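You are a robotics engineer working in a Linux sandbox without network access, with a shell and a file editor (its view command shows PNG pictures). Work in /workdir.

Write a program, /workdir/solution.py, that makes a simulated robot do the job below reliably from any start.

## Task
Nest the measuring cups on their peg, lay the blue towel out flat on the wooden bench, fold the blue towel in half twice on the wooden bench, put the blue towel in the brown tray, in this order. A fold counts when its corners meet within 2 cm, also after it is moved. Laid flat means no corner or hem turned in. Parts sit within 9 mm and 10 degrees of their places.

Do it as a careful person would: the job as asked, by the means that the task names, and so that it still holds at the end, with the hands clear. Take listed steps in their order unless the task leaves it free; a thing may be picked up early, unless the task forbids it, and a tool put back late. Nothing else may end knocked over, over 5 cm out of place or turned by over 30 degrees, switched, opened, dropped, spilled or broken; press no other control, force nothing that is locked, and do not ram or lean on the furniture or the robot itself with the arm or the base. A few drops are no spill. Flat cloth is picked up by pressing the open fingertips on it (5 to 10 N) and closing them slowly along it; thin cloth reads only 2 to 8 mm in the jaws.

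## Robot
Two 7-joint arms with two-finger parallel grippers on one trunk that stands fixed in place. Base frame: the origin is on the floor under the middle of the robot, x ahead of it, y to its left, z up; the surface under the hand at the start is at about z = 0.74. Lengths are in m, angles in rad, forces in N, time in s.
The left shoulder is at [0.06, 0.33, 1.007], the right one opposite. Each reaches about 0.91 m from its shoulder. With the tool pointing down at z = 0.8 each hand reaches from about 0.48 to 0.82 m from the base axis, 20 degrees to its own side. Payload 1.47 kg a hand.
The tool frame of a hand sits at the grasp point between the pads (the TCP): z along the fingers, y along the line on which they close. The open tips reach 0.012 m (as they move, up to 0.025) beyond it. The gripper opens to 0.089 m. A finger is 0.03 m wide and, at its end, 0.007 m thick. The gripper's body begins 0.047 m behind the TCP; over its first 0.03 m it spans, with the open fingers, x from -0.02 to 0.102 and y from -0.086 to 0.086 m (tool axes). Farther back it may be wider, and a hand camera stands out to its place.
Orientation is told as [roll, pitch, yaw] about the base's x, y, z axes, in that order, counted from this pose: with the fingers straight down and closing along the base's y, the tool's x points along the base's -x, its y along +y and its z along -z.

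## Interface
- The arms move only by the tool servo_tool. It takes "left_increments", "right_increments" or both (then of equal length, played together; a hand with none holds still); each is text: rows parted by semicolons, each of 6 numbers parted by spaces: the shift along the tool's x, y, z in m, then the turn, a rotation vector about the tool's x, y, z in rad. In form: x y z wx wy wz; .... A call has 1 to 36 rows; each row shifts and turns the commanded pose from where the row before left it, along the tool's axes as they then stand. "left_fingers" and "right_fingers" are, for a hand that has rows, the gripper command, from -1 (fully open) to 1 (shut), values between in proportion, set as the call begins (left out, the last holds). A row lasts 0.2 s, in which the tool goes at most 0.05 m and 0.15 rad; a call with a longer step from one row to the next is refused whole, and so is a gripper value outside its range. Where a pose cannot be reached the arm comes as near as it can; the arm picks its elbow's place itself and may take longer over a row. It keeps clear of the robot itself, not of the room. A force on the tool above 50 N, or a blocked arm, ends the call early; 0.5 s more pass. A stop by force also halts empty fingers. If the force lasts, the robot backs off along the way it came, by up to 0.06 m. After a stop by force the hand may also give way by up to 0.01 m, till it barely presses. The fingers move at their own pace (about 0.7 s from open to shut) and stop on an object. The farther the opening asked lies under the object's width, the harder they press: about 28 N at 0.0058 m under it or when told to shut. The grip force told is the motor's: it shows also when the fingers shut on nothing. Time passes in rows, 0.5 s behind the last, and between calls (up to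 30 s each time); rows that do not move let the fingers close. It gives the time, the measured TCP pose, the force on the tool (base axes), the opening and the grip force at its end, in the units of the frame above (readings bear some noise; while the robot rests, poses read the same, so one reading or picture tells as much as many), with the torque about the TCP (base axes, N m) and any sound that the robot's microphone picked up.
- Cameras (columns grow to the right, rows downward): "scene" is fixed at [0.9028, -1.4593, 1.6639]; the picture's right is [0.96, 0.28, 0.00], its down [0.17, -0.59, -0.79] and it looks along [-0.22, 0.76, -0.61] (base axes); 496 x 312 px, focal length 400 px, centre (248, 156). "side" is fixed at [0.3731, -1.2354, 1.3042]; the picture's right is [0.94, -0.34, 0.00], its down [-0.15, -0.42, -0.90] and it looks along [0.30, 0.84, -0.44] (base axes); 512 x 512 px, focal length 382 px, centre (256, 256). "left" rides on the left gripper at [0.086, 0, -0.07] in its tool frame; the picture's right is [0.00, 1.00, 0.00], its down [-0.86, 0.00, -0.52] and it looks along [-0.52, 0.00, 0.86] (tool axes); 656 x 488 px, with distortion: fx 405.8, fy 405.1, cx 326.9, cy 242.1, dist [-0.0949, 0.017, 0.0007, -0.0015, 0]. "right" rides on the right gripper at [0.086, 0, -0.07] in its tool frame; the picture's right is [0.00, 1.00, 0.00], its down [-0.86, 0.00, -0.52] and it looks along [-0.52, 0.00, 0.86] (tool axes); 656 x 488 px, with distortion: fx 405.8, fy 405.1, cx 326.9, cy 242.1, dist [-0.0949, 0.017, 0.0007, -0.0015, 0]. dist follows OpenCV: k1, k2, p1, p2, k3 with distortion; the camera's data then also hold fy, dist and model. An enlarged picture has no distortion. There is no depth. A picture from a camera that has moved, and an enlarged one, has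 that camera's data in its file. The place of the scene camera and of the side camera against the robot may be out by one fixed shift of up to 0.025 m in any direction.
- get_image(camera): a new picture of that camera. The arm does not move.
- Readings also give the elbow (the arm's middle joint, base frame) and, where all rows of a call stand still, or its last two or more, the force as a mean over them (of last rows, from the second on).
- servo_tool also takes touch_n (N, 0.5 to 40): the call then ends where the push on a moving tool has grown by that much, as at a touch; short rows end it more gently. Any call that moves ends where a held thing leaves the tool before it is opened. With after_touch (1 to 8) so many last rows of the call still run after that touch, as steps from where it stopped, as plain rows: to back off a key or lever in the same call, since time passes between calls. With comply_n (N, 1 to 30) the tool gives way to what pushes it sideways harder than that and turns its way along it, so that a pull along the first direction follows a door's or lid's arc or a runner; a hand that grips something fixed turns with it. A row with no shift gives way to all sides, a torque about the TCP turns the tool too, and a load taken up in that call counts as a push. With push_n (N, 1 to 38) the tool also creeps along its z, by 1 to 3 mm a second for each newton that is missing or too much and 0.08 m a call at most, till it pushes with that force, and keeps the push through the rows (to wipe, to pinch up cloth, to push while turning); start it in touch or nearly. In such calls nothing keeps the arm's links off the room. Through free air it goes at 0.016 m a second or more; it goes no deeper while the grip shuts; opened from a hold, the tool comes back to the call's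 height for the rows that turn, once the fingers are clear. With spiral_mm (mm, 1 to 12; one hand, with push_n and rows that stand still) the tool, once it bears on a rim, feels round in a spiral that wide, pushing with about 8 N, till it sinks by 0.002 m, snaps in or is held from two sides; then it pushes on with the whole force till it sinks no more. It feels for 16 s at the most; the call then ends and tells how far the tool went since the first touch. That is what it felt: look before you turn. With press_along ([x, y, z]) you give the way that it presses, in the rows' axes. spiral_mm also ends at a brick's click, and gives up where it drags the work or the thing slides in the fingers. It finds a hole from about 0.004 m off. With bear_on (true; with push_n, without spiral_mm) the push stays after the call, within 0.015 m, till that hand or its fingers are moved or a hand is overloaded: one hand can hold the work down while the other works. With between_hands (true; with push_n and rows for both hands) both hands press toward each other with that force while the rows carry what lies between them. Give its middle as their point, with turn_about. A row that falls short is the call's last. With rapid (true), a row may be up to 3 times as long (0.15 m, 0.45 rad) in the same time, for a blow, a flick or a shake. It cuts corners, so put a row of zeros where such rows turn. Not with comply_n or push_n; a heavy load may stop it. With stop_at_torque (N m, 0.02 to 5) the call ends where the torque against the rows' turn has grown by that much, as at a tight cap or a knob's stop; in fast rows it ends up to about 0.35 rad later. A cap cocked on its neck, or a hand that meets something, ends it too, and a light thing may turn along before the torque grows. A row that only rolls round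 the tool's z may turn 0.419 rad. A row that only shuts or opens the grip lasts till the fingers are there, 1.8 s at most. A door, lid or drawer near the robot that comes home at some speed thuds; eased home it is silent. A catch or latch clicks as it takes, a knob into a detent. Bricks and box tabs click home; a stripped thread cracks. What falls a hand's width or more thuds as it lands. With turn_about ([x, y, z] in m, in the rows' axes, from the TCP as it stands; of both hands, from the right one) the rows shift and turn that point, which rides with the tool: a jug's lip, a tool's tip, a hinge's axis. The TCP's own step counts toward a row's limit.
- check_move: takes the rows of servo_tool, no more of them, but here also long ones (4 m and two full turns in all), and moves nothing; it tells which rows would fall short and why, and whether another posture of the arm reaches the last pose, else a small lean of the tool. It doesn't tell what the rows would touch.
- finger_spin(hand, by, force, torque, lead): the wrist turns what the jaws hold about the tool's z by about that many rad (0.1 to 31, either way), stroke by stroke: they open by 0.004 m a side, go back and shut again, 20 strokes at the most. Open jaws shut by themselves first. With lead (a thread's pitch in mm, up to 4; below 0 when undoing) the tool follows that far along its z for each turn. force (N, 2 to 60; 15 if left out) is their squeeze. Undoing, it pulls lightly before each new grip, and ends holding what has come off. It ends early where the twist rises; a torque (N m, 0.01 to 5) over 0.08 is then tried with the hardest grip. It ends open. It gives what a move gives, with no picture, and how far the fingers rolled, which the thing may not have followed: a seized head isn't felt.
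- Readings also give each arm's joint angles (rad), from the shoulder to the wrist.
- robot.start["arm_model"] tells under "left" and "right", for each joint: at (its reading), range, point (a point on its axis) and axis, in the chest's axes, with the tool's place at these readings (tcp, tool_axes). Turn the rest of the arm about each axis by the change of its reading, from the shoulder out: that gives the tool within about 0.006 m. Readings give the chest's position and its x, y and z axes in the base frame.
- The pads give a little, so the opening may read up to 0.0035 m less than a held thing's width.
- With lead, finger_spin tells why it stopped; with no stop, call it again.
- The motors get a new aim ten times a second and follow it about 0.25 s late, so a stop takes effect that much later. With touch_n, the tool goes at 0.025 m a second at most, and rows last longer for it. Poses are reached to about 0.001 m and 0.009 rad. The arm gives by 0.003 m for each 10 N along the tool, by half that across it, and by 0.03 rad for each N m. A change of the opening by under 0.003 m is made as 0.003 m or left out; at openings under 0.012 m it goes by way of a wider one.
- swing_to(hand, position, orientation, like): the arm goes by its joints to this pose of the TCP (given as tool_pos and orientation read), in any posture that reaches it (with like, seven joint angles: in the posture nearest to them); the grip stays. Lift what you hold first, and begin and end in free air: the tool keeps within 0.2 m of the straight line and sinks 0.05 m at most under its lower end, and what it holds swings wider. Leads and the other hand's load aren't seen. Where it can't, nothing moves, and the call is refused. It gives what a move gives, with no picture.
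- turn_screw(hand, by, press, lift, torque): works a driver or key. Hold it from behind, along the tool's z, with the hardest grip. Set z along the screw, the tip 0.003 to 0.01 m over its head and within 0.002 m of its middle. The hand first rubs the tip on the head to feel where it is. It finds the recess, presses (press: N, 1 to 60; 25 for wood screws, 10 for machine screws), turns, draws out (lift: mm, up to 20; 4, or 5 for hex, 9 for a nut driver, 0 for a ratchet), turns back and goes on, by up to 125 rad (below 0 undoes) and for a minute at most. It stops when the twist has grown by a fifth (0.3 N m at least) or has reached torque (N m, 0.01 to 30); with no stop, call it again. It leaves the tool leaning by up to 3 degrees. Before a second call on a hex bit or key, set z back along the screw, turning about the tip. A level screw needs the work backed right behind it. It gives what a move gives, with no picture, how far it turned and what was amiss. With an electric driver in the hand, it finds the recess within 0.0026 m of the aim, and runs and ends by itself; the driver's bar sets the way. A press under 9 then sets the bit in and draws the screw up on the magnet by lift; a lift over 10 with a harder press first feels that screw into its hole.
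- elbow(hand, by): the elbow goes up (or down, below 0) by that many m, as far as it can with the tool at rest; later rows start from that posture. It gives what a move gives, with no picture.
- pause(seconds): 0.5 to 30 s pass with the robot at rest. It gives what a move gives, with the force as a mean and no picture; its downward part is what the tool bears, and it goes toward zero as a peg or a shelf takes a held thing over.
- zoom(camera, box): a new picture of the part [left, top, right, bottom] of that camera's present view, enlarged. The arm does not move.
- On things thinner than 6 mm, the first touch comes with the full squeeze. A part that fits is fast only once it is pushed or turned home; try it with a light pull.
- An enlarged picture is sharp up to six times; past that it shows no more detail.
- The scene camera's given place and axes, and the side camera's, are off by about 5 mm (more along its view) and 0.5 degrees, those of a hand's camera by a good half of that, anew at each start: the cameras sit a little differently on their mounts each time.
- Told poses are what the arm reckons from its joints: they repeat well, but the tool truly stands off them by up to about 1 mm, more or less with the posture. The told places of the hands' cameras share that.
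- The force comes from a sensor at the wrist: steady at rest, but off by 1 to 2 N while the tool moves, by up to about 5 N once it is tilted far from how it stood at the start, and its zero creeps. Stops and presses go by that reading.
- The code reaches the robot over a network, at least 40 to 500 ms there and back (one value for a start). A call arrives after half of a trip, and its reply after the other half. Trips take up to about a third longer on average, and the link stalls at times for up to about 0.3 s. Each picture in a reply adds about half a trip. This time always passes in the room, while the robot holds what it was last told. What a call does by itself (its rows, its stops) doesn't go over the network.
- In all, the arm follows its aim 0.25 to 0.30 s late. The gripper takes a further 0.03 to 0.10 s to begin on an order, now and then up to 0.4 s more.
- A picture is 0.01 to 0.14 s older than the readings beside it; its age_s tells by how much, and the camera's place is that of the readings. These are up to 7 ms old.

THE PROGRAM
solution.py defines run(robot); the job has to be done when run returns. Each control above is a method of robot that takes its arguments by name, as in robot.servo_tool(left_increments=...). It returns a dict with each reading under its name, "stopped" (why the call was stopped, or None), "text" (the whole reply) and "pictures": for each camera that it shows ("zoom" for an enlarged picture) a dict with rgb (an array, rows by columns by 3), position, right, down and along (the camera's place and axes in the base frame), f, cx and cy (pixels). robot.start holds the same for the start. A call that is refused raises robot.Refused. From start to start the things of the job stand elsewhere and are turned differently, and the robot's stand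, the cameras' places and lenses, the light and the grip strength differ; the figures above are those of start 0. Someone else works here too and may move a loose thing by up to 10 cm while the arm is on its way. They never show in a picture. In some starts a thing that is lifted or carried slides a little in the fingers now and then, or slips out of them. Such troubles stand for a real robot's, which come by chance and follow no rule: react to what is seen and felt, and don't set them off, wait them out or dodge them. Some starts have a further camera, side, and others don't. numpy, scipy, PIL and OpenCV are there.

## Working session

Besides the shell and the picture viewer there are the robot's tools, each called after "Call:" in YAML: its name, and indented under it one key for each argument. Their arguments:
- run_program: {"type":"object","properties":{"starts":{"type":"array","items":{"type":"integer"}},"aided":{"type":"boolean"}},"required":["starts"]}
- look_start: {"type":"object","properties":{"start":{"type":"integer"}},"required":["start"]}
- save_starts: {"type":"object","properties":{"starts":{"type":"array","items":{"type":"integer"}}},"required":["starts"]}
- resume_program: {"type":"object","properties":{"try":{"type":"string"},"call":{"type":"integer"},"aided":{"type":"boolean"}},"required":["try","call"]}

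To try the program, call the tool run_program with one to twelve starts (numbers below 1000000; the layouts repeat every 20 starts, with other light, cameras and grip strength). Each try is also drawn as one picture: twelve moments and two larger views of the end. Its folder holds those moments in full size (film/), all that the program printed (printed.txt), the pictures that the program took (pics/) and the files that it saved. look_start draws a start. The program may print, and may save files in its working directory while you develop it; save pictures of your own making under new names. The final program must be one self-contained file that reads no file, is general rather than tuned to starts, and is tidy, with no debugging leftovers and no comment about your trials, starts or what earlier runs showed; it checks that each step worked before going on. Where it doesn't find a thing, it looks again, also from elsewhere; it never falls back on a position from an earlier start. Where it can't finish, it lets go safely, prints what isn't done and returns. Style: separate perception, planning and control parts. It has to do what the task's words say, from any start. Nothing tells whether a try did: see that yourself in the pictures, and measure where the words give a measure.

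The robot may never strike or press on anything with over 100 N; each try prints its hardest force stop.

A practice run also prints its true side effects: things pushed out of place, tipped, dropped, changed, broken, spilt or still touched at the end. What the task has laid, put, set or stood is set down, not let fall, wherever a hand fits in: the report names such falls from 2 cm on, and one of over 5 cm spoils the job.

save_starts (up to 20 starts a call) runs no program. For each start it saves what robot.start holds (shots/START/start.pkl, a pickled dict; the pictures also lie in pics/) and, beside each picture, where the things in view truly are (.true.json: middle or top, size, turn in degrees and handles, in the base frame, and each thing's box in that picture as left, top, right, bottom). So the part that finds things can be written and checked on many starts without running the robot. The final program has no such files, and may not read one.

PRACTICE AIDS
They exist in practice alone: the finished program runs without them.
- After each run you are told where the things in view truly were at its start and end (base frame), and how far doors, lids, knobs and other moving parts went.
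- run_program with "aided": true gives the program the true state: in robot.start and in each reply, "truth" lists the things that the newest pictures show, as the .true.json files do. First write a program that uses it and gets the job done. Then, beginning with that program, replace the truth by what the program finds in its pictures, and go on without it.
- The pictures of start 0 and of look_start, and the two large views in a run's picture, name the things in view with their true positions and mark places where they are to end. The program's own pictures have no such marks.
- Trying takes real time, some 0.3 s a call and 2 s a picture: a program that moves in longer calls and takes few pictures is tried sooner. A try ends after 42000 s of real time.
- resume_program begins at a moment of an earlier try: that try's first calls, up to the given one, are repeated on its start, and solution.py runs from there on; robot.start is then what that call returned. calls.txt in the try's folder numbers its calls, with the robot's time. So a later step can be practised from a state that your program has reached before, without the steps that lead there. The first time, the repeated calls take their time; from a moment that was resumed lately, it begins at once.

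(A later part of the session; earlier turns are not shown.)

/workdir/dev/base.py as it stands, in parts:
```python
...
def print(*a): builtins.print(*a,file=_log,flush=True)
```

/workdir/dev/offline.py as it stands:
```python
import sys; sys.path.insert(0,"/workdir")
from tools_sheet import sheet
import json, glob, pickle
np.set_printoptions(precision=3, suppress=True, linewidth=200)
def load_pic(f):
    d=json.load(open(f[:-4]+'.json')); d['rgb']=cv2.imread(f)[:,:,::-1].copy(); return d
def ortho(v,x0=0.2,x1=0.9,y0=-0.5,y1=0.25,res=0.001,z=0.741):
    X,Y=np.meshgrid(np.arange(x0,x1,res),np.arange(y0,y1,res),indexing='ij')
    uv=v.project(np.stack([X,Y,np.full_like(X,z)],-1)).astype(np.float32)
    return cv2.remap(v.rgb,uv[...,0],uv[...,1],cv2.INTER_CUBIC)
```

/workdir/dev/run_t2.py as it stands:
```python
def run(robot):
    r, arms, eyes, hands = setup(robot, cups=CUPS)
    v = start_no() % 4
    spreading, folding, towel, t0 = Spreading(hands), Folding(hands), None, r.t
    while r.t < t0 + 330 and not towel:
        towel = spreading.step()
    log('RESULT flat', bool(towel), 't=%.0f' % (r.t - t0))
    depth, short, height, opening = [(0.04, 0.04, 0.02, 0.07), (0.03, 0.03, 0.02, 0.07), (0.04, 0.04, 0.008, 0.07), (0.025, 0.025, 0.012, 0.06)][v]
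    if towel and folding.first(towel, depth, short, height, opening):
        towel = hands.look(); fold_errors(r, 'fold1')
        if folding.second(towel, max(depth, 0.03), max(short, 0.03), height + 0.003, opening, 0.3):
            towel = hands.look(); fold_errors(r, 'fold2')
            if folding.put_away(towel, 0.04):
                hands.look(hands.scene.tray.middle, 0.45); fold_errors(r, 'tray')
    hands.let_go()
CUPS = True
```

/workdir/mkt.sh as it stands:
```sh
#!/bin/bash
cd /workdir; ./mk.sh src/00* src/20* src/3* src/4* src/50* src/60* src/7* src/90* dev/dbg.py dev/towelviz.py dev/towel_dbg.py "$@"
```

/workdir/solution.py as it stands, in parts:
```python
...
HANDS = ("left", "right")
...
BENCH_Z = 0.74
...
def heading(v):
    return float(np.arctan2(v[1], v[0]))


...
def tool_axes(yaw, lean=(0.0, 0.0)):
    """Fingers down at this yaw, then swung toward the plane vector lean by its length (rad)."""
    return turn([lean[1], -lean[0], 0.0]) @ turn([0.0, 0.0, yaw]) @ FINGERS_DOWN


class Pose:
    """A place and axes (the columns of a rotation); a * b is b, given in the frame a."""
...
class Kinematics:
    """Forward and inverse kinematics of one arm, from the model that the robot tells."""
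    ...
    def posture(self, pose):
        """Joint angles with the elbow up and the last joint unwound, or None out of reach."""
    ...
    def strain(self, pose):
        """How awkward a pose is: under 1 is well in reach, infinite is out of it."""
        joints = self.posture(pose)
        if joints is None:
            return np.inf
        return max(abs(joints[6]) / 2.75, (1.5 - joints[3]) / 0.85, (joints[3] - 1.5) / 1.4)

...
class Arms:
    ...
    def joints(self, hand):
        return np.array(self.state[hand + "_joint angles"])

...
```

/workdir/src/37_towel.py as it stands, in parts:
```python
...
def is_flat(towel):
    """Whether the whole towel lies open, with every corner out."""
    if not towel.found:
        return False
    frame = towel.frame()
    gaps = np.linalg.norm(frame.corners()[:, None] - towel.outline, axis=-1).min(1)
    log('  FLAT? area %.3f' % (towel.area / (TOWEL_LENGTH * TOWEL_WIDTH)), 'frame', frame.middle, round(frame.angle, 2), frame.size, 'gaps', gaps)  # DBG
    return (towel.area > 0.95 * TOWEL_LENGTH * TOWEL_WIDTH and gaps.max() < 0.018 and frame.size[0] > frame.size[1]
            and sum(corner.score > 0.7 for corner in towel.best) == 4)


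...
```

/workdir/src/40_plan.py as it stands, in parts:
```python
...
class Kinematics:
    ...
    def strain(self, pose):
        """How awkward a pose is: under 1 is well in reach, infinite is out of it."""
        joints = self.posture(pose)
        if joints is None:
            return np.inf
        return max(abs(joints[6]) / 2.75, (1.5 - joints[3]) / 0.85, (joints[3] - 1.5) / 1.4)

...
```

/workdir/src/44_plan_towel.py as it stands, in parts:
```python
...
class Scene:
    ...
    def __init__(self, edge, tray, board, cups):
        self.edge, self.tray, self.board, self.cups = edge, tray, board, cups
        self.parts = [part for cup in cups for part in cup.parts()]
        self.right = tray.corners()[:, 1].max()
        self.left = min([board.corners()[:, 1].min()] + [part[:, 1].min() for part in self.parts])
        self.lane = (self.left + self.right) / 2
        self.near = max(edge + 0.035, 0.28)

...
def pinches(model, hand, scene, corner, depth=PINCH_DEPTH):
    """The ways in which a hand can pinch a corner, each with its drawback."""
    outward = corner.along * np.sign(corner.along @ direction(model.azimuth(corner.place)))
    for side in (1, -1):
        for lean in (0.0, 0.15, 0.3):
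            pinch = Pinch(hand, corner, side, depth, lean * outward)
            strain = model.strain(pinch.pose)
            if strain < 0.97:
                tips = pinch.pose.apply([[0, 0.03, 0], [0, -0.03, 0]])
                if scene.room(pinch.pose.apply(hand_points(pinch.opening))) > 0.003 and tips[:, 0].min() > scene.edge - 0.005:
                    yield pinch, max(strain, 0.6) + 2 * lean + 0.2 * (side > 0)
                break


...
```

```bash
cd /workdir; python3 dev/fake.py 015_start9 015_start9/pics/053_right.png 015_start9/pics/070_left.png 015_start9/pics/070_left.png 015_start9/pics/094_right.png 2>&1 | tail -20; grep -v "^#" tmp/fake_start1/log.txt | cut -c1-200 | head -50
```

```text
SCENE edge 0.216 lane -0.267 0.146
LOOK 1 call 13 t=14 held {} area 0.053 open None [('0.97', '')] None
  FLAT? area 0.348 frame [ 0.47  -0.105] -0.18 [0.507 0.178] gaps [0.083 0.075 0.031 0.051]
ACTION single (0.97, 'right', -1, '')
  close right 0.96 [0. 0.] 
  PINCH {'right': 0.003}
LOOK 2 call 25 t=35 held {'right': 'blue'} area 0.073 open None [('0.97', ''), ('0.91', ''), ('0.77', '')] None
ACTION tip None
LOOK 3 call 28 t=41 held {} area 0.072 open None [('0.98', ''), ('0.90', ''), ('0.75', '')] None
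  FLAT? area 0.476 frame [ 0.462 -0.041] -0.16 [0.471 0.284] gaps [0.143 0.138 0.012 0.037]
ACTION single (0.98, 'left', -1, '')
  close left 0.98 [-2.667 -3.333] 
  PINCH {'left': 0.003}
LOOK 4 call 40 t=60 held {'left': 'blue'} area 0.148 open None [('0.99', ''), ('0.93', ''), ('0.91', '')] None
ACTION tip (0.99, 'right', 1, '')
  close right 1.0 [-0.333  0.667] 
  PINCH {'right': 0.003}
  SPAN 0.53 of 0.53 [0. 0. 0.] [0. 0. 0.]
LOOK 5 call 55 t=90 held {'right': 'white'} area 0.054 open None [('0.97', '')] None
LOOK 6 call 59 t=95 held {} area 0.072 open None [('0.98', ''), ('0.90', ''), ('0.75', '')] None
  FLAT? area 0.476 frame [ 0.462 -0.041] -0.16 [0.471 0.284] gaps [0.143 0.138 0.012 0.037]
ACTION single (0.98, 'left', -1, '')
  close left 0.98 [-2.667 -3.333] 
  PINCH {'left': 0.003}
LOOK 7 call 71 t=114 held {'left': 'blue'} area 0.072 open None [('0.98', ''), ('0.90', ''), ('0.75', '')] None
ACTION tip None
LOOK 8 call 74 t=118 held {} area 0.148 open None [('0.99', ''), ('0.93', ''), ('0.91', '')] None
  FLAT? area 0.976 frame [ 0.492 -0.05 ] -0.03 [0.455 0.339] gaps [0.014 0.003 0.007 0.015]
ACTION single (0.99, 'left', 1, '')
  close left 0.99 [1.667 6.667] 
  PINCH {'left': 0.003}
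LOOK 9 call 86 t=137 held {'left': 'white'} area 0.053 open None [('0.97', '')] None
ACTION tip None
LOOK 10 call 89 t=140 held {} area 0.072 open None [('0.98', ''), ('0.90', ''), ('0.75', '')] None
  FLAT? area 0.476 frame [ 0.462 -0.041] -0.16 [0.471 0.284] gaps [0.143 0.138 0.012 0.037]
ACTION single (0.98, 'left', -1, '')
  close left 0.98 [-2.667 -3.333] 
  PINCH {'left': 0.003}
LOOK 11 call 101 t=160 held {'left': 'blue'} area 0.072 open None [('0.98', ''), ('0.90', ''), ('0.75', '')] None
ACTION tip None
LOOK 12 call 104 t=163 held {} area 0.148 open None [('0.99', ''), ('0.93', ''), ('0.91', '')] None
  FLAT? area 0.976 frame [ 0.492 -0.05 ] -0.03 [0.455 0.339] gaps [0.014 0.003 0.007 0.015]
ACTION single (0.99, 'left', 1, '')
  close left 0.99 [1.667 6.667] 
  PINCH {'left': 0.003}
LOOK 13 call 116 t=182 held {'left': 'white'} area 0.053 open None [('0.97', '')] None
ACTION tip None
LOOK 14 call 119 t=186 held {} area 0.072 open None [('0.98', ''), ('0.90', ''), ('0.75', '')] None
  FLAT? area 0.476 frame [ 0.462 -0.041] -0.16 [0.471 0.284] gaps [0.143 0.138 0.012 0.037]
ACTION single (0.98, 'left', -1, '')
```

```bash
cd /workdir; sed -i 's/and sum(corner.score > 0.7 for corner in towel.best) == 4)/and sum(corner.score > 0.7 for corner in towel.best) >= 3)/' src/37_towel.py; ./mkt.sh dev/run_t2.py; sed -i 's/^CUPS = True/CUPS = False/' solution.py
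python3 dev/fake.py 015_start9 015_start9/pics/094_right.png 2>&1 | tail -20; grep -v "^#" tmp/fake_start1/log.txt | cut -c1-200 | head -30;  ./mkt.sh dev/run_t2.py
```

```text
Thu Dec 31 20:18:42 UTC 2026
SCENE edge 0.216 lane -0.267 0.146
LOOK 1 call 13 t=14 held {} area 0.148 open None [('0.99', ''), ('0.93', ''), ('0.91', '')] None
  FLAT? area 0.976 frame [ 0.492 -0.05 ] -0.03 [0.455 0.339] gaps [0.014 0.003 0.007 0.015]
RESULT flat True t=5
ACTION fold1 0.03 0.03 0.02 0.07 [1, None]
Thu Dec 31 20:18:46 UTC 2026
```

```bash
cd /workdir; cat > dev/t9.py <<'EOF'
import pickle,os
os.chdir('/workdir/tmp')
exec(open('/workdir/solution.py').read())
st=pickle.load(open('/workdir/shots/1/start.pkl','rb')); M={h:Kinematics(st,h) for h in HANDS}
print(M['right'].limits.T)
for x in (0.27,0.285,0.30,0.315):
  for y in (-0.15,-0.2,-0.25,-0.3):
    out=[]
    for cam in (-1,1):
      for lean in (0,-0.15,-0.3):
        ax=tool_axes(heading([0,-cam]),(0,lean)); p=Pose(np.array([x,y,BENCH_Z])-0.024*ax[:,2],ax); j=M['right'].posture(p)
        out.append('%.2f/%s'%(M['right'].strain(p), '-' if j is None else '%.2f'%j[3]))
    print(x,y,out)
EOF
python3 dev/t9.py
```

```text
[[-3.054 -2.025 -3.054 -0.052 -3.054 -1.658 -3.054]
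 [ 3.054  2.059  3.054  3.159  3.054  3.107  3.054]]
0.27 -0.15 ['1.02/2.93', '0.95/2.83', '0.98/2.72', '1.02/2.93', '0.95/2.83', '0.87/2.72']
0.27 -0.2 ['1.10/3.03', '1.03/2.95', '0.96/2.85', '1.10/3.03', '1.03/2.95', '0.96/2.85']
0.27 -0.25 ['1.15/3.11', '1.10/3.04', '1.04/2.95', '1.15/3.11', '1.10/3.04', '1.04/2.95']
0.27 -0.3 ['inf/-', 'inf/-', '1.10/3.04', 'inf/-', 'inf/-', '1.10/3.04']
0.285 -0.15 ['1.00/2.90', '0.93/2.80', '0.97/2.69', '1.00/2.90', '0.93/2.80', '0.85/2.69']
0.285 -0.2 ['1.07/2.99', '1.01/2.91', '0.95/2.81', '1.07/2.99', '1.01/2.91', '0.93/2.81']
0.285 -0.25 ['1.12/3.06', '1.07/3.00', '1.01/2.91', '1.12/3.06', '1.07/3.00', '1.01/2.91']
0.285 -0.3 ['1.14/3.10', '1.12/3.06', '1.07/3.00', '1.14/3.10', '1.12/3.06', '1.07/3.00']
0.3 -0.15 ['0.97/2.86', '0.90/2.76', '0.96/2.65', '0.97/2.86', '0.90/2.76', '0.82/2.65']
0.3 -0.2 ['1.03/2.95', '0.98/2.87', '0.94/2.77', '1.03/2.95', '0.98/2.87', '0.91/2.77']
0.3 -0.25 ['1.08/3.01', '1.04/2.95', '0.98/2.87', '1.08/3.01', '1.04/2.95', '0.98/2.87']
0.3 -0.3 ['1.11/3.05', '1.08/3.01', '1.03/2.95', '1.11/3.05', '1.08/3.01', '1.03/2.95']
0.315 -0.15 ['0.94/2.81', '0.89/2.72', '0.95/2.62', '0.94/2.81', '0.87/2.72', '0.80/2.62']
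0.315 -0.2 ['1.00/2.90', '0.95/2.82', '0.93/2.73', '1.00/2.90', '0.95/2.82', '0.88/2.73']
0.315 -0.25 ['1.05/2.97', '1.00/2.91', '0.95/2.83', '1.05/2.97', '1.00/2.91', '0.95/2.83']
0.315 -0.3 ['1.07/3.00', '1.05/2.96', '1.00/2.90', '1.07/3.00', '1.05/2.96', '1.00/2.90']
```

```bash
cd /workdir; python3 - <<'EOF'
p='src/40_plan.py'; s=open(p).read()
s=s.replace("(joints[3] - 1.5) / 1.4)","(joints[3] - 1.5) / 1.54)")
open(p,'w').write(s)
p='src/44_plan_towel.py'; s=open(p).read()
s=s.replace("self.near = max(edge + 0.035, 0.28)","self.near = max(edge + 0.035, 0.3)")
s=s.replace("for lean in (0.0, 0.15, 0.3):\n            pinch","for lean in (0.0, 0.15, -0.15, 0.3, -0.3):\n            pinch")
s=s.replace("max(strain, 0.6) + 2 * lean + 0.2 * (side > 0)","max(strain, 0.6) + 2 * abs(lean) + 0.2 * (side > 0)")
open(p,'w').write(s)
EOF
./mkt.sh dev/run_t2.py; sed -i 's/^CUPS = True/CUPS = False/' solution.py
python3 dev/fake.py 015_start9 015_start9/pics/094_right.png 2>&1 | tail -20; grep -v "^#" tmp/fake_start1/log.txt | cut -c1-200 | head -30;  ./mkt.sh dev/run_t2.py
```

```text
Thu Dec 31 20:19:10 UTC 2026
SCENE edge 0.216 lane -0.267 0.146
LOOK 1 call 13 t=14 held {} area 0.148 open None [('0.99', ''), ('0.93', ''), ('0.91', '')] None
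  FLAT? area 0.976 frame [ 0.492 -0.05 ] -0.03 [0.455 0.339] gaps [0.014 0.003 0.007 0.015]
RESULT flat True t=5
ACTION fold1 0.03 0.03 0.02 0.07 [1, -1]
  close left 0.99 [1.667 6.667] 
  close right 0.99 [ 1.667 -2.333] 
  PINCH {'left': 0.003, 'right': 0.003}
  goal left [(array([0.728, 0.103]), 0.9, '')]
  goal right []
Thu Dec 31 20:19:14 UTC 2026
```

```bash
cd /workdir; sed -i 's/^CUPS = True/CUPS = False/; s/if towel and folding.first(towel, depth, short, height, opening):/if towel and (folding.first(towel, depth, short, height, opening) or True):/' solution.py
python3 dev/fake.py 015_start9 015_start9/pics/094_right.png 2>&1 | tail -20; grep -v "^#" tmp/fake_start1/log.txt | cut -c1-200 | tail -8;  ./mkt.sh dev/run_t2.py
```

```text
Traceback (most recent call last):
  File "/workdir/dev/fake.py", line 34, in <module>
    run(Fake(sys.argv[1]))
    ~~~^^^^^^^^^^^^^^^^^^^
  File "<string>", line 2066, in run
  File "<string>", line 1698, in look
IndexError: list index out of range
  FLAT? area 0.976 frame [ 0.492 -0.05 ] -0.03 [0.455 0.339] gaps [0.014 0.003 0.007 0.015]
RESULT flat True t=5
ACTION fold1 0.03 0.03 0.02 0.07 [1, -1]
  close left 0.99 [1.667 6.667] 
  close right 0.99 [ 1.667 -2.333] 
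  PINCH {'left': 0.003, 'right': 0.003}
  goal left [(array([0.728, 0.103]), 0.9, '')]
  goal right []
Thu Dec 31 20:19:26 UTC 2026
```

Call:
run_program:
  starts: [0,1,2,4,5,6,7,11]
  aided: true

```text
start 0: the program crashed; ended at 107 s after 81 calls; force stops 0; side effects: cup on the floor; picture: runs/016_start0/film.png
truly, at the start (base frame, m): teal measuring cup middle [0.438, 0.175, 0.784], turned -91.0 degrees; yellow measuring cup middle [0.403, 0.354, 0.772], turned -114.0 degrees; pink measuring cup middle [0.585, 0.193, 0.772], turned 179.0 degrees; orange measuring cup middle [0.678, 0.066, 0.756], turned 1.0 degrees; white measuring cup middle [0.668, 0.331, 0.772], turned 101.0 degrees; blue towel middle [0.412, -0.174, 0.765], its own corners [[0.491, -0.258, 0.741], [0.449, -0.118, 0.76], [0.411, -0.122, 0.815], [0.359, -0.29, 0.742]], 22% lying open; wooden bench top [0.665, -0.16, 0.74], turned -90.0 degrees; linen tray top [0.472, -0.551, 0.746], turned -80.0 degrees; cup board middle [0.535, 0.232, 0.746], turned -91.0 degrees
truly, at the end (base frame, m): teal measuring cup middle [0.438, 0.175, 0.784], turned -91.0 degrees; yellow measuring cup middle [0.946, 0.878, 0.02], turned -133.0 degrees; pink measuring cup middle [0.585, 0.193, 0.772], turned 179.0 degrees; orange measuring cup middle [0.678, 0.066, 0.756], turned 1.0 degrees; white measuring cup middle [0.668, 0.331, 0.772], turned 101.0 degrees; blue towel middle [0.412, -0.174, 0.765], its own corners [[0.491, -0.258, 0.741], [0.449, -0.118, 0.76], [0.411, -0.122, 0.815], [0.359, -0.29, 0.742]], 22% lying open; wooden bench top [0.665, -0.16, 0.74], turned -90.0 degrees; linen tray top [0.472, -0.551, 0.746], turned -80.0 degrees; brown tray middle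 [0.472, -0.551, 0.757], turned -80.0 degrees; cup board middle [0.535, 0.232, 0.746], turned -91.0 degrees
Traceback (most recent call last):
  File "solution.py", line 2058, in run
    r, arms, eyes, hands = setup(robot, cups=CUPS)
                           ~~~~~^^^^^^^^^^^^^^^^^^
  File "solution.py", line 2050, in setup
    scene = Scene(edge, tray, job.board, [c for c in job.cups.values() if c and (cups or job.board.gap(c.pose.place) < 0)])
  File "solution.py", line 1140, in __init__
    self.left = min([board.corners()[:, 1].min()] + [part[:, 1].min() for part in self.parts])
                     ^^^^^^^^^^^^^
AttributeError: 'NoneType' object has no attribute 'corners'

start 1: the program ran to its end; ended at 517 s after 243 calls; force stops 0; side effects: none; picture: runs/016_start1/film.png
truly, at the start (base frame, m): teal measuring cup middle [0.376, 0.245, 0.784], turned -93.0 degrees; yellow measuring cup middle [0.342, 0.414, 0.774], turned -36.0 degrees; pink measuring cup middle [0.528, 0.246, 0.772], turned -163.0 degrees; orange measuring cup middle [0.742, 0.291, 0.76], turned 142.0 degrees; white measuring cup middle [0.556, 0.413, 0.772], turned -145.0 degrees; blue towel middle [0.448, -0.02, 0.759], its own corners [[0.518, -0.128, 0.741], [0.47, 0.037, 0.741], [0.515, 0.026, 0.761], [0.332, -0.106, 0.742]], 29% lying open; wooden bench top [0.665, -0.06, 0.74], turned -90.0 degrees; linen tray top [0.459, -0.418, 0.746], turned -103.0 degrees; cup board middle [0.476, 0.299, 0.746], turned -93.0 degrees
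truly, at the end (base frame, m): teal measuring cup middle [0.376, 0.245, 0.784], turned -92.0 degrees; yellow measuring cup middle [0.371, 0.244, 0.777], turned -93.0 degrees; pink measuring cup middle [0.368, 0.244, 0.782], turned -93.0 degrees; orange measuring cup middle [0.365, 0.244, 0.787], turned -94.0 degrees; white measuring cup middle [0.362, 0.244, 0.792], turned -93.0 degrees; blue towel middle [0.643, -0.112, 0.746], its own corners [[0.683, 0.139, 0.77], [0.485, -0.192, 0.761], [0.678, -0.379, 0.741], [0.54, -0.022, 0.757]], 46% lying open; wooden bench top [0.665, -0.06, 0.74], turned -90.0 degrees; linen tray top [0.459, -0.418, 0.746], turned -103.0 degrees; brown tray middle [0.459, -0.418, 0.757], turned -103.0 degrees

start 2: the program ran to its end; ended at 530 s after 263 calls; force stops 0; side effects: none; picture: runs/016_start2/film.png
truly, at the start (base frame, m): teal measuring cup middle [0.344, 0.186, 0.784], turned -90.0 degrees; yellow measuring cup middle [0.354, 0.348, 0.772], turned 158.0 degrees; pink measuring cup middle [0.491, 0.205, 0.772], turned 180.0 degrees; orange measuring cup middle [0.602, 0.197, 0.772], turned 23.0 degrees; white measuring cup middle [0.57, 0.346, 0.772], turned 124.0 degrees; blue towel middle [0.403, -0.055, 0.761], its own corners [[0.498, -0.135, 0.741], [0.423, 0.003, 0.752], [0.448, -0.01, 0.762], [0.335, -0.171, 0.742]], 27% lying open; wooden bench top [0.615, -0.11, 0.74], turned -90.0 degrees; linen tray top [0.424, -0.418, 0.746], turned -94.0 degrees; cup board middle [0.441, 0.244, 0.746], turned -90.0 degrees; brown tray middle [0.424, -0.418, 0.757], turned -94.0 degrees
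truly, at the end (base frame, m): teal measuring cup middle [0.344, 0.186, 0.784], turned -90.0 degrees; yellow measuring cup middle [0.34, 0.184, 0.777], turned -90.0 degrees; pink measuring cup middle [0.337, 0.184, 0.782], turned -90.0 degrees; orange measuring cup middle [0.333, 0.184, 0.787], turned -90.0 degrees; white measuring cup middle [0.33, 0.184, 0.792], turned -90.0 degrees; blue towel middle [0.532, -0.094, 0.742], its own corners [[0.759, -0.262, 0.75], [0.323, -0.249, 0.741], [0.305, 0.073, 0.741], [0.75, 0.068, 0.741]], 96% lying open; wooden bench top [0.615, -0.11, 0.74], turned -90.0 degrees; linen tray top [0.424, -0.418, 0.746], turned -94.0 degrees; brown tray middle [0.424, -0.418, 0.757], turned -94.0 degrees; cup board middle [0.441, 0.244, 0.746], turned -90.0 degrees

start 4: the program ran to its end; ended at 275 s after 144 calls; force stops 0; side effects: none; picture: runs/016_start4/film.png
truly, at the start (base frame, m): teal measuring cup middle [0.352, 0.195, 0.784], turned -29.0 degrees; yellow measuring cup middle [0.383, 0.382, 0.772], turned 137.0 degrees; pink measuring cup middle [0.511, 0.243, 0.772], turned 173.0 degrees; orange measuring cup middle [0.641, 0.104, 0.757], turned 31.0 degrees; white measuring cup middle [0.627, 0.388, 0.772], turned 152.0 degrees; blue towel middle [0.422, -0.187, 0.761], its own corners [[0.538, -0.233, 0.743], [0.421, -0.116, 0.759], [0.437, -0.127, 0.774], [0.382, -0.307, 0.761]], 26% lying open; wooden bench top [0.615, -0.11, 0.74], turned -90.0 degrees; linen tray top [0.398, -0.419, 0.746], turned -80.0 degrees; cup board middle [0.466, 0.288, 0.746], turned -97.0 degrees; brown tray middle [0.398, -0.419, 0.757], turned -80.0 degrees
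truly, at the end (base frame, m): teal measuring cup middle [0.352, 0.195, 0.784], turned -29.0 degrees; yellow measuring cup middle [0.35, 0.19, 0.777], turned -29.0 degrees; pink measuring cup middle [0.55, 0.308, 0.772], turned 173.0 degrees; orange measuring cup middle [0.641, 0.104, 0.757], turned 31.0 degrees; white measuring cup middle [0.627, 0.388, 0.772], turned 152.0 degrees; blue towel middle [0.505, -0.179, 0.746], its own corners [[0.544, -0.24, 0.77], [0.485, -0.059, 0.754], [0.627, -0.258, 0.741], [0.56, -0.257, 0.743]], 26% lying open; wooden bench top [0.615, -0.11, 0.74], turned -90.0 degrees; linen tray top [0.402, -0.392, 0.746], turned -78.0 degrees; brown tray middle [0.402, -0.392, 0.757], turned -78.0 degrees; cup board middle [0.466, 0.288, 0.746], turned -97.0 degrees

start 5: the program ran to its end; ended at 419 s after 224 calls; force stops 0; side effects: none; picture: runs/016_start5/film.png
truly, at the start (base frame, m): teal measuring cup middle [0.367, 0.225, 0.784], turned -28.0 degrees; yellow measuring cup middle [0.42, 0.469, 0.772], turned 180.0 degrees; pink measuring cup middle [0.514, 0.297, 0.772], turned 175.0 degrees; orange measuring cup middle [0.704, 0.246, 0.757], turned 71.0 degrees; white measuring cup middle [0.582, 0.455, 0.772], turned 111.0 degrees; blue towel middle [0.445, -0.039, 0.761], its own corners [[0.532, -0.132, 0.741], [0.459, 0.016, 0.741], [0.516, 0.082, 0.755], [0.341, -0.14, 0.741]], 29% lying open; wooden bench top [0.615, -0.06, 0.74], turned -90.0 degrees; linen tray top [0.395, -0.432, 0.746], turned -91.0 degrees; cup board middle [0.468, 0.34, 0.746], turned -95.0 degrees
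truly, at the end (base frame, m): teal measuring cup middle [0.366, 0.227, 0.784], turned -29.0 degrees; yellow measuring cup middle [0.364, 0.223, 0.777], turned -30.0 degrees; pink measuring cup middle [0.363, 0.219, 0.782], turned -29.0 degrees; orange measuring cup middle [0.36, 0.218, 0.787], turned -27.0 degrees; white measuring cup middle [0.359, 0.216, 0.792], turned -28.0 degrees; blue towel middle [0.48, -0.067, 0.744], its own corners [[0.506, 0.091, 0.746], [0.64, 0.094, 0.741], [0.644, -0.235, 0.752], [0.43, -0.203, 0.743]], 64% lying open; wooden bench top [0.615, -0.06, 0.74], turned -90.0 degrees; linen tray top [0.395, -0.432, 0.746], turned -91.0 degrees; brown tray middle [0.395, -0.432, 0.757], turned -91.0 degrees; cup board middle [0.468, 0.34, 0.746], turned -95.0 degrees

start 6: the program ran to its end; ended at 492 s after 238 calls; force stops 0; side effects: none; picture: runs/016_start6/film.png
truly, at the start (base frame, m): teal measuring cup middle [0.335, 0.226, 0.784], turned -100.0 degrees; yellow measuring cup middle [0.357, 0.465, 0.764], turned 147.0 degrees; pink measuring cup middle [0.498, 0.286, 0.772], turned -178.0 degrees; orange measuring cup middle [0.682, 0.187, 0.757], turned 66.0 degrees; white measuring cup middle [0.595, 0.387, 0.772], turned -168.0 degrees; blue towel middle [0.435, -0.12, 0.762], its own corners [[0.552, -0.184, 0.741], [0.424, -0.073, 0.741], [0.46, -0.072, 0.774], [0.405, -0.251, 0.742]], 26% lying open; wooden bench top [0.615, -0.06, 0.74], turned -90.0 degrees; linen tray top [0.428, -0.435, 0.746], turned -88.0 degrees; cup board middle [0.447, 0.323, 0.746], turned -88.0 degrees
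truly, at the end (base frame, m): teal measuring cup middle [0.335, 0.226, 0.784], turned -100.0 degrees; yellow measuring cup middle [0.331, 0.226, 0.777], turned -101.0 degrees; pink measuring cup middle [0.327, 0.228, 0.782], turned -101.0 degrees; orange measuring cup middle [0.324, 0.228, 0.787], turned -100.0 degrees; white measuring cup middle [0.322, 0.228, 0.792], turned -100.0 degrees; blue towel middle [0.448, -0.306, 0.759], its own corners [[0.576, -0.22, 0.747], [0.523, -0.261, 0.754], [0.451, -0.498, 0.776], [0.502, -0.194, 0.744]], 30% lying open; wooden bench top [0.615, -0.06, 0.74], turned -90.0 degrees; linen tray top [0.428, -0.435, 0.746], turned -88.0 degrees; brown tray middle [0.428, -0.435, 0.757], turned -88.0 degrees; cup board middle [0.447, 0.323, 0.746], turned -88.0 degrees

start 7: the program ran to its end; ended at 499 s after 243 calls; force stops 0; side effects: none; picture: runs/016_start7/film.png
truly, at the start (base frame, m): teal measuring cup middle [0.349, 0.186, 0.784], turned -88.0 degrees; yellow measuring cup middle [0.309, 0.345, 0.772], turned 79.0 degrees; pink measuring cup middle [0.495, 0.211, 0.772], turned -178.0 degrees; orange measuring cup middle [0.645, 0.115, 0.765], turned -14.0 degrees; white measuring cup middle [0.565, 0.345, 0.772], turned 81.0 degrees; blue towel middle [0.412, -0.042, 0.763], its own corners [[0.502, -0.13, 0.741], [0.436, 0.02, 0.756], [0.459, 0.0, 0.789], [0.355, -0.161, 0.741]], 24% lying open; wooden bench top [0.615, -0.11, 0.74], turned -90.0 degrees; linen tray top [0.434, -0.468, 0.746], turned -91.0 degrees; cup board middle [0.443, 0.248, 0.746], turned -88.0 degrees
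truly, at the end (base frame, m): teal measuring cup middle [0.349, 0.186, 0.784], turned -88.0 degrees; yellow measuring cup middle [0.344, 0.186, 0.777], turned -88.0 degrees; pink measuring cup middle [0.341, 0.186, 0.782], turned -87.0 degrees; orange measuring cup middle [0.338, 0.186, 0.787], turned -87.0 degrees; white measuring cup middle [0.335, 0.186, 0.792], turned -88.0 degrees; blue towel middle [0.594, -0.231, 0.75], its own corners [[0.406, -0.122, 0.741], [0.657, -0.144, 0.742], [0.821, -0.386, 0.741], [0.541, -0.169, 0.75]], 35% lying open; wooden bench top [0.615, -0.11, 0.74], turned -90.0 degrees; linen tray top [0.434, -0.468, 0.746], turned -91.0 degrees; brown tray middle [0.434, -0.468, 0.757], turned -91.0 degrees; cup board middle [0.443, 0.248, 0.746], turned -88.0 degrees

start 11: the program ran to its end; ended at 652 s after 268 calls; force stops 0; side effects: none; picture: runs/016_start11/film.png
truly, at the start (base frame, m): teal measuring cup middle [0.38, 0.239, 0.784], turned -95.0 degrees; yellow measuring cup middle [0.357, 0.411, 0.772], turned 110.0 degrees; pink measuring cup middle [0.547, 0.182, 0.772], turned -36.0 degrees; orange measuring cup middle [0.685, 0.122, 0.756], turned 25.0 degrees; white measuring cup middle [0.564, 0.385, 0.772], turned 65.0 degrees; blue towel middle [0.438, -0.072, 0.76], its own corners [[0.534, -0.13, 0.765], [0.435, -0.024, 0.744], [0.473, -0.025, 0.756], [0.366, -0.194, 0.741]], 27% lying open; wooden bench top [0.665, -0.06, 0.74], turned -90.0 degrees; linen tray top [0.474, -0.368, 0.746], turned -69.0 degrees; cup board middle [0.482, 0.288, 0.746], turned -95.0 degrees
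truly, at the end (base frame, m): teal measuring cup middle [0.38, 0.239, 0.784], turned -95.0 degrees; yellow measuring cup middle [0.376, 0.24, 0.777], turned -96.0 degrees; pink measuring cup middle [0.373, 0.241, 0.782], turned -95.0 degrees; orange measuring cup middle [0.369, 0.242, 0.787], turned -95.0 degrees; white measuring cup middle [0.366, 0.242, 0.792], turned -95.0 degrees; blue towel middle [0.567, -0.021, 0.745], its own corners [[0.31, -0.133, 0.741], [0.703, -0.163, 0.768], [0.68, 0.138, 0.741], [0.498, 0.079, 0.741]], 68% lying open; wooden bench top [0.665, -0.06, 0.74], turned -90.0 degrees; linen tray top [0.474, -0.368, 0.746], turned -69.0 degrees; cup board middle [0.482, 0.288, 0.746], turned -95.0 degrees; brown tray middle [0.474, -0.368, 0.757], turned -69.0 degrees
```

```bash
cd /workdir; cut -c1-260 runs/016_start0/log.txt | head -48; cat runs/016_start0/printed.txt | tail -3
```

```text
#1 get_image left
#2 get_image right
#3 t=3.4 w=2 servo[12]  l [0.525 0.223 1.165] [0.   0.   1.52] F[-0.3  0.   0.4] op0.0888/0 q[ 0.6  0.1 -0.4  1.4  0.   1.7 -1.4] | r [ 0.524 -0.222  1.165] [ 0.    0.   -1.52] F[-0.3 -0.2  0.3] op0.0888/0 q[ 1.1  0.1 -1.   1.4  0.1  1.7 -1.5]  
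#4 get_image left
#5 get_image right
#6 t=7.5 w=3 servo[12]  l [0.477 0.321 1.173] [0.   0.37 3.12] F[-0.8  0.  -0.5] op0.0888/0 q[ 0.4 -0.5 -0.3  2.  -0.2  1.2  0.2] | r [ 0.478 -0.322  1.173] [ 0.    0.37 -3.12] F[ 0.2 -0.3  0.1] op0.0888/0 q[ 0.9 -0.6 -0.6  2.  -0.4  1.3  0.3]  
#7 get_image left
#8 get_image right
#9 t=11.0 w=2 servo[12]  l [0.53  0.417 1.165] [-0.    0.   -1.56] F[-0.1 -0.1  0.2] op0.0888/0 q[ 0.2  0.1 -0.4  1.4  0.   1.7  1.4] | r [ 0.529 -0.417  1.165] [-0.   -0.    1.56] F[-0.1 -0.2 -0.1] op0.0888/0 q[ 0.6  0.1 -0.8  1.4  0.1  1.7  1.4]  
#10 get_image left
#11 get_image right
#12 t=17.7 w=4 servo[12]  r [ 0.36 -0.4   1.08] [ 0.   -0.   -3.14] F[ 0.  -0.1  0. ] op0.0888/0 q[ 0.8 -0.8 -0.6  2.2 -0.4  1.6  0.3]  
#13 t=22.0 w=3 servo[18] left_fin=-1.0 l [0.412 0.351 0.957] [ 0.   -0.    2.73] F[0.1 0.1 0. ] op0.0888/0 q[ 0.4 -0.4 -0.4  2.4 -0.2  1.1 -0.3]  
#14 get_image left
  refit yellow share 0.83 at [429.745 341.956 792.648] tilt 1.1 yaw 156.1 | err [-0.3 -0.4  0.9] yaw 0.1 truetilt 0
  hold (array([0.066, 0.   , 0.018]), array([-1.,  0.,  0.]), array([ 0.,  0., -1.]), array([-0.13 , -0.214,  0.001,  2.781,  0.019,  0.592, -0.564]))
#15 t=24.3 w=2 servo[6] left_fin=0.06 l [0.371 0.369 0.861] [ 0.01 -0.01  2.73] F[-0.2  0.  -0.1] op0.0416/0 q[ 0.3 -0.4 -0.5  2.7 -0.2  0.8 -0.4]  
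#16 t=25.1 w=1 servo[1]  l [0.371 0.37  0.862] [ 0.02 -0.01  2.72] F[0.  0.1 0. ] op0.0416/0 q[ 0.3 -0.4 -0.5  2.7 -0.2  0.8 -0.4]  
#17 get_image left
  pregrasp yellow share 1.00 at [429.155 341.505 792.401] tilt 0.5 yaw 155.8 | err [-0.4 -0.4  0.2] yaw -0.2 truetilt 0
#18 t=28.0 w=2 servo[6] touch_n=4 l [0.369 0.368 0.81 ] [-0.01  0.    2.72] F[-0.3  0.3  0. ] op0.0416/0 q[ 0.4 -0.3 -0.5  2.8 -0.2  0.6 -0.4]  
#19 t=29.9 w=2 servo[1] left_fin=0.73 l [0.368 0.368 0.81 ] [-0.01  0.    2.72] F[-0.1  0.1  0.2] op0.0200/28 q[ 0.4 -0.3 -0.5  2.8 -0.2  0.6 -0.4]  
#20 t=32.1 w=3 servo[6]  l [0.369 0.369 0.884] [-0.    0.01  2.72] F[-0.3  0.   0.1] op0.0120/0 q[ 0.3 -0.5 -0.5  2.7 -0.3  0.9 -0.3] stopped in row 6 (left hand): the held thing left the tool; the commanded pose is now the measured one 
#21 t=33.1 w=1 servo[1] left_fin=0.28 l [0.369 0.369 0.884] [-0.    0.01  2.72] F[-0.3  0.2 -0.2] op0.0316/0 q[ 0.3 -0.5 -0.5  2.7 -0.3  0.9 -0.3]  
#22 t=34.9 w=2 servo[6] left_fin=-1.0 l [0.412 0.35  0.955] [-0.   -0.    2.72] F[-0.2 -0.2 -0.2] op0.0888/0 q[ 0.4 -0.4 -0.4  2.4 -0.2  1.1 -0.3]  
#23 get_image left
  refit yellow share 0.00 at [430.148 341.911 792.756] tilt 1.9 yaw 156.3 | err [-543.2 -524.7  753.2] yaw 19.3 truetilt 180
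#24 t=37.0 w=1 servo[6] left_fin=-1.0 l [0.376 0.34  1.093] [-0.    0.37 -3.11] F[-0.5  0.2 -0.4] op0.0888/0 q[ 0.2 -0.9 -0.2  2.5 -0.2  1.2  0.2]  
#25 get_image left
  search yellow None
#26 t=39.8 w=2 servo[6] left_fin=-1.0 l [0.647 0.258 1.095] [0.   0.37 3.02] F[-1.1  0.  -0.8] op0.0888/0 q[ 0.4  0.1 -0.2  1.7  0.   1.  -0. ]  
#27 get_image left
  search yellow None
#28 t=41.8 w=1 servo[6] left_fin=-1.0 l [0.453 0.125 1.094] [-0.    0.37  2.66] F[-1.6 -0.3 -0.9] op0.0888/0 q[ 0.6 -0.4 -0.1  2.2 -0.   1.   0. ]  
#29 get_image left
  search yellow None
#30 t=44.6 w=2 servo[6] left_fin=-1.0 l [0.369 0.303 1.092] [0.   0.37 3.05] F[-1.1 -0.2 -0.5] op0.0888/0 q[ 0.3 -0.9 -0.1  2.5 -0.2  1.2  0.1]  
#31 get_image left
  search yellow None
#32 t=46.6 w=1 servo[6] left_fin=-1.0 l [0.499 0.438 1.092] [ 0.    0.37 -2.9 ] F[-0.1  0.2 -0.3] op0.0888/0 q[ 0.2 -0.4 -0.4  2.2 -0.2  1.   0.2]  
#33 get_image left
  search yellow None
#34 t=49.5 w=2 servo[6] left_fin=-1.0 l [0.412 0.351 0.955] [-0.    0.    2.72] F[-0.1  0.1  0. ] op0.0888/0 q[ 0.4 -0.4 -0.4  2.5 -0.2  1.1 -0.3]  
#35 get_image left
  refit yellow share 0.00 at [430.236 342.022 793.071] tilt 2.0 yaw 156.4 | err [-543.  -524.8  753.4] yaw 19.4 truetilt 180
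#36 t=51.5 w=1 servo[6] left_fin=-1.0 l [0.377 0.341 1.092] [-0.    0.37 -3.11] F[-0.6  0.2 -0.9] op0.0888/0 q[ 0.2 -0.9 -0.2  2.5 -0.2  1.2  0.2]  
#37 get_image left
  search yellow None
    self.left = min([board.corners()[:, 1].min()] + [part[:, 1].min() for part in self.parts])
                     ^^^^^^^^^^^^^
AttributeError: 'NoneType' object has no attribute 'corners'
```

```bash
cd /workdir; for s in 1 2 4 5 6 7 11; do echo "== $s"; grep -E "^(CUPS|ACTION|RESULT|ERR|  SPAN|  SPREAD|  not|  PINCH|  goal)" runs/016_start$s/log.txt | sed 's/np.float64//g' | cut -c1-150 | awk '{printf "%s;", $0} END {print ""}' | sed 's/ACTION/\n/g' | cut -c1-260; done
```

```text
== 1
CUPS True;
 single (0.96, 'left', -1, 'blue true#2 err [25. 42.] z0.761');  PINCH {'left': 0.0137};
 tip (0.99, 'right', -1, 'white true#0 err [ 2. -2.] z0.741');  PINCH {'right': 0.0023};  SPAN 0.53 of 0.53 [ 0.5 -0.9 -0.2] [-0.2  1.2 -0.3];
 single (0.0, 'left', -1, 'None true#3 err [  2. -36.] z0.741');  PINCH {'left': 0.0125};
 tip (0.0, 'right', -1, 'None true#1 err [  5. -24.] z0.741');  PINCH {'right': 0.0023};  SPAN 0.516 of 0.53 [ 0.2 -2.  -0.3] [-0.1  2.1 -0.4];
 single (0.9, 'right', -1, 'blue true#2 err [ 0. -5.] z0.742');  PINCH {'right': 0.0023};
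 tip (0.97, 'left', -1, 'white true#0 err [-2. -2.] z0.743');  PINCH {'left': 0.0023};  SPAN 0.529 of 0.53 [ 0.4 -2.3 -0.2] [ 0.2  2.2 -0.4];
 single (0.0, 'left', -1, 'None true#3 err [-15.  -1.] z0.759');  PINCH {'left': 0.003};
 tip (0.0, 'right', -1, 'None true#1 err [ 18. -25.] z0.741');  PINCH {'right': 0.0027};  SPAN 0.449 of 0.53 [ 0.7 -2.6  0.1] [ 0.1  2.8 -0.4];
 single (0.96, 'right', -1, 'blue true#2 err [ 3. -5.] z0.741');  PINCH {'right': 0.0023};
 tip (0.0, 'left', -1, 'None true#0 err [-12. -15.] z0.743');  PINCH {'left': 0.0091};  SPAN 0.525 of 0.53 [ 0.5 -2.5  0.4] [-0.1  2.7 -0.6];RESULT flat False t=373;
== 2
CUPS True;
 single (0.92, 'right', -1, 'blue true#1 err [44. 56.] z0.752');  PINCH {'right': 0.0037};
 tip (0.0, 'left', -1, 'None true#0 err [-47. -31.] z0.742');  PINCH {'left': 0.0028};  SPAN 0.391 of 0.53 [ 0.5 -1.7 -0.2] [ 0.1  2.  -0.2];
 single (0.0, 'right', -1, 'None true#2 err [-26. -28.] z0.741');  PINCH {'right': 0.0037};
 tip (0.0, 'left', -1, 'None true#0 err [-44. -36.] z0.744');  PINCH {'left': 0.0028};  SPAN 0.487 of 0.53 [ 0.  -2.1  0. ] [ 0.   1.9 -0.3];
 single (0.86, 'right', 1, 'blue true#2 err [ 3. -1.] z0.741');  PINCH {'right': 0.0028};
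 tip (0.0, 'left', -1, 'None true#0 err [-34. -40.] z0.751');  PINCH {'left': 0.0028};  SPAN 0.503 of 0.53 [ 0.4 -2.4  0.1] [-0.1  1.8  0. ];
 single (0.87, 'left', -1, 'white true#3 err [1. 6.] z0.745');  PINCH {'left': 0.0021};
 tip (0.84, 'right', -1, 'blue true#1 err [ -0. -27.] z0.745');  PINCH {'right': 0.0037};  SPAN 0.528 of 0.53 [ 0.4 -2.5 -0.2] [-0.2  2.5  0. ];
 neighbour (0.98, 'right', 1, 'white true#0 err [-1.  2.] z0.741');  PINCH {'right': 0.0028};  SPREAD away True {'left': -1, 'right': 1};  SPAN 0.289 of 0.304 [ 0.6 -0.5 -0.2] [ 0.   0.9 -0.1];
 single (0.98, 'right', -1, 'white true#0 err [3. 4.] z0.746');  PINCH {'right': 0.0023};
 tip (0.92, 'left', 1, 'blue true#2 err [0. 0.] z0.741');  PINCH {'left': 0.0028};  SPAN 0.53 of 0.53 [ 0.8 -1.8 -0.5] [0.4 2.2 0.1];
 neighbour (0.95, 'right', 1, 'blue true#1 err [-3.  2.] z0.741');  PINCH {'right': 0.0023};  SPREAD away False {'left': 1, 'right': 1};  SPAN 0.29 of 0.304 [-0.3 -1.6 -0.2] [0.2 2.6 0.9];RESULT flat False t=395;
== 4
CUPS False;
 single (0.0, 'right', -1, 'None true#1 err [ 5. 59.] z0.759');  PINCH {'right': 0.0025};
 tip (0.91, 'left', 1, 'white true#0 err [ 1. -2.] z0.742');  PINCH {'left': 0.0025};  SPAN 0.477 of 0.53 [-0.2 -2.4 -0.2] [ 0.3  2.6 -0.3];
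 neighbour (0.98, 'right', 1, 'white true#3 err [-1. -2.] z0.742');  PINCH {'right': 0.0029};  SPREAD away False {'left': 1, 'right': 1};  SPAN 0.298 of 0.304 [-0.5 -2.4 -0.5] [ 0.4  2.9 -0.6];RESULT flat True t=103;
 fold1 0.04 0.04 0.02 0.07 [1, -1];  PINCH {'left': 0.0025, 'right': 0.0025};  goal left [(array([0.611, 0.047]), 0.99, 'blue true#1 err [3. 2.] z0.746')];  goal right [(array([ 0.627, -0.285]), 0.97, 'blue true#2 err [-1. -1.] z0.741')];ERR fold1 pairs [-55. 
 fold2 0.04 0.04 0.023 0.07 0.3 [ 0.514 -0.121] 0.03702019451664957 [0.23  0.345];  PINCH {'left': 0.0025, 'right': 0.0015};ERR fold2 pairs [  70. -178.   19.] [-68.  -3.   3.] max4 244 top 0.775;
 put 0.04 [ 0.512 -0.171] 0.09495190441962961 [0.234 0.213];  PINCH {'right': 0.0329};ERR tray pairs [  59. -181.   16.] [-67.   1.   2.] max4 245 top 0.775;
== 5
CUPS True;
 single (0.0, 'right', -1, 'None true#2 err [ 5. 23.] z0.755');  PINCH {'right': 0.0};
 single (0.0, 'right', -1, 'None true#2 err [-5. 28.] z0.763');  PINCH {'right': 0.0029};
 tip (0.86, 'left', 1, 'white true#0 err [-3.  0.] z0.742');  PINCH {'left': 0.002};  SPAN 0.505 of 0.53 [-0.2 -1.9 -0.2] [0.  2.3 0.1];
 neighbour (0.99, 'right', 1, 'white true#3 err [-2.  0.] z0.747');  PINCH {'right': 0.0029};  SPREAD away False {'left': 1, 'right': 1};  SPAN 0.292 of 0.304 [-0.1 -1.9 -0.7] [-0.5  2.4  0.4];
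 pair [('left', -1, 'blue true#1 err [0. 1.] z0.741'), ('right', -1, 'blue true#2 err [3. 2.] z0.749')];  PINCH {'left': 0.0029, 'right': 0.0032};  SPREAD away True {'left': -1, 'right': -1};  SPAN 0.303 of 0.304 [-0.5 -1.1  0.2] [-0.2  1.2  0.1];
 pair [('left', 1, 'white true#0 err [1. 1.] z0.742'), ('right', -1, 'white true#3 err [-4. -6.] z0.752')];  PINCH {'left': 0.0032, 'right': 0.0029};  SPREAD away False {'left': 1, 'right': 1};  SPAN 0.295 of 0.304 [-0.5 -2.   0.1] [-0.3  2.5  0.1];
 pair [('left', -1, 'blue true#1 err [3. 2.] z0.742'), ('right', -1, 'blue true#2 err [7. 1.] z0.754')];  PINCH {'left': 0.0029, 'right': 0.0029};  SPREAD away True {'left': -1, 'right': -1};  SPAN 0.298 of 0.304 [-0.4 -2.2 -0.3] [-0.4  3.1  0.1];RESULT flat T
 fold1 0.03 0.03 0.02 0.07 [1, -1];  PINCH {'left': 0.0017, 'right': 0.0017};  goal left [(array([0.643, 0.094]), 0.73, 'blue true#1 err [3. 0.] z0.741')];  goal right [];
== 6
CUPS True;
 single (0.93, 'right', -1, 'blue true#2 err [-9. 70.] z0.774');  PINCH {'right': 0.0036};
 tip (0.0, 'left', -1, 'None true#0 err [-14.  -6.] z0.750');  PINCH {'left': 0.0};
 single (0.84, 'right', -1, 'blue true#2 err [ 46. -29.] z0.770');  PINCH {'right': 0.01};
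 tip (0.0, 'left', -1, 'None true#0 err [-14. -11.] z0.762');  PINCH {'left': 0.002};  SPAN 0.484 of 0.53 [ 0.4 -2.4 -0.3] [-0.3  2.4 -0.2];
 single (0.98, 'left', -1, 'white true#3 err [-2.  0.] z0.742');  PINCH {'left': 0.0027};
 tip (0.0, 'right', -1, 'None true#1 err [-14. -82.] z0.741');  PINCH {'right': 0.0036};  SPAN 0.424 of 0.53 [ 0.4 -3.1 -0.7] [-0.2  2.8  0. ];
 neighbour (0.96, 'right', 1, 'white true#0 err [-2.  6.] z0.741');  PINCH {'right': 0.0024};  SPREAD away True {'left': -1, 'right': 1};  SPAN 0.3 of 0.304 [ 0.1 -2.6 -0.4] [-0.2  2.6 -0.2];RESULT flat True t=240;
 fold1 0.04 0.04 0.008 0.07 [-1, -1];  PINCH {'left': 0.0024, 'right': 0.0024};  goal left [(array([0.631, 0.085]), 0.7, 'white true#3 err [ 6. -6.] z0.741')];  goal right [(array([ 0.636, -0.237]), 0.9, 'white true#0 err [9. 1.] z0.753')];ERR fold1 pairs [ 54
 fold2 0.04 0.04 0.011 0.07 0.3 [ 0.511 -0.077] 0.02307298894190382 [0.231 0.341];  PINCH {'left': 0.0053, 'right': 0.0024};ERR fold2 pairs [ 58. -16.   0.] [ 66.   9. -35.] max4 82 top 0.781;
 put 0.04 [ 0.521 -0.151] -0.1137920796891237 [0.236 0.149];  PINCH {'right': 0.0024};ERR tray pairs [53. 41. -7.] [ 51. 304. -32.] max4 310 top 0.799;
== 7
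CUPS True;
 single (0.0, 'right', -1, 'None true#1 err [35. 45.] z0.756');  PINCH {'right': 0.0037};
 tip (0.0, 'left', -1, 'None true#0 err [-13. -10.] z0.741');  PINCH {'left': 0.0019};  SPAN 0.461 of 0.53 [-0.4 -3.1 -0.3] [0.1 2.7 0. ];
 single (0.89, 'left', -1, 'white true#3 err [-4.  2.] z0.741');  PINCH {'left': 0.003};
 tip (0.0, 'right', -1, 'None true#1 err [  3. -16.] z0.755');  PINCH {'right': 0.0019};  SPAN 0.53 of 0.53 [-0.3 -3.   0.2] [ 0.2  2.9 -0.1];
 neighbour (0.99, 'right', 1, 'white true#0 err [-5.  0.] z0.741');  PINCH {'right': 0.0022};  SPREAD away True {'left': -1, 'right': 1};  SPAN 0.293 of 0.304 [-0.4 -1.1  0.3] [0.1 1.2 0. ];
 single (0.0, 'left', -1, 'None true#2 err [-19.  -4.] z0.741');  PINCH {'left': 0.0011};
 single (0.0, 'left', -1, 'None true#1 err [  3. -60.] z0.745');  PINCH {'left': 0.0022};
 tip (0.0, 'right', -1, 'None true#3 err [  7. -25.] z0.741');  PINCH {'right': 0.0037};  SPAN 0.374 of 0.53 [-0.5 -2.3  0.8] [-0.1  2.5 -0.1];
 single (0.96, 'right', 1, 'white true#0 err [-2. -1.] z0.743');  PINCH {'right': 0.003};
 tip (0.91, 'left', 1, 'blue true#2 err [-2.  4.] z0.741');  PINCH {'left': 0.0};
 single (0.95, 'right', -1, 'blue true#2 err [-3.  2.] z0.741');  PINCH {'right': 0.003};
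 tip (0.0, 'left', -1, 'None true#0 err [-28. -17.] z0.741');  PINCH {'left': 0.0};RESULT flat False t=353;
== 11
CUPS True;
 single (0.92, 'right', -1, 'blue true#2 err [16. 63.] z0.756');  PINCH {'right': 0.0119};
 tip (0.0, 'left', -1, 'None true#0 err [-16. -11.] z0.741');  PINCH {'left': 0.0019};  SPAN 0.508 of 0.53 [-0.4 -2.6 -0.2] [-0.7  2.4 -0.4];
 single (0.96, 'left', -1, 'white true#3 err [-4.  1.] z0.745');  PINCH {'left': 0.0027};
 tip (0.96, 'right', -1, 'blue true#1 err [-2.  0.] z0.742');  PINCH {'right': 0.0032};  SPAN 0.528 of 0.53 [-0.2 -2.5  0. ] [-0.2  2.3 -0.2];
 single (0.96, 'right', -1, 'blue true#2 err [-1.  0.] z0.741');  PINCH {'right': 0.0024};
 tip (0.0, 'left', -1, 'None true#0 err [-13.  -9.] z0.741');  PINCH {'left': 0.0043};  SPAN 0.529 of 0.53 [ 0.1 -1.2  0. ] [-0.3  1.4 -0.2];
 single (0.0, 'left', -1, 'None true#1 err [-14. -15.] z0.770');  PINCH {'left': 0.0024};
 tip (0.0, 'right', -1, 'None true#3 err [-24. -80.] z0.757');  PINCH {'right': 0.0027};  SPAN 0.459 of 0.53 [ 0.1 -2.3 -0.3] [-0.3  2.  -0.2];
 single (0.94, 'left', -1, 'blue true#2 err [-2. -1.] z0.751');  PINCH {'left': 0.0019};
 tip (0.0, 'right', -1, 'None true#0 err [ -3. -10.] z0.741');  PINCH {'right': 0.0019};  SPAN 0.53 of 0.53 [ 0.  -0.8 -0.4] [-0.4  0.8 -0.3];
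 neighbour (0.83, 'right', 1, 'blue true#1 err [-6.  8.] z0.743');  PINCH {'right': 0.0019};  SPREAD away True {'left': -1, 'right': 1};  SPAN 0.296 of 0.304 [ 0.1 -1.7 -0.3] [-0.6  1.5 -0.3];RESULT flat False t=445;
```

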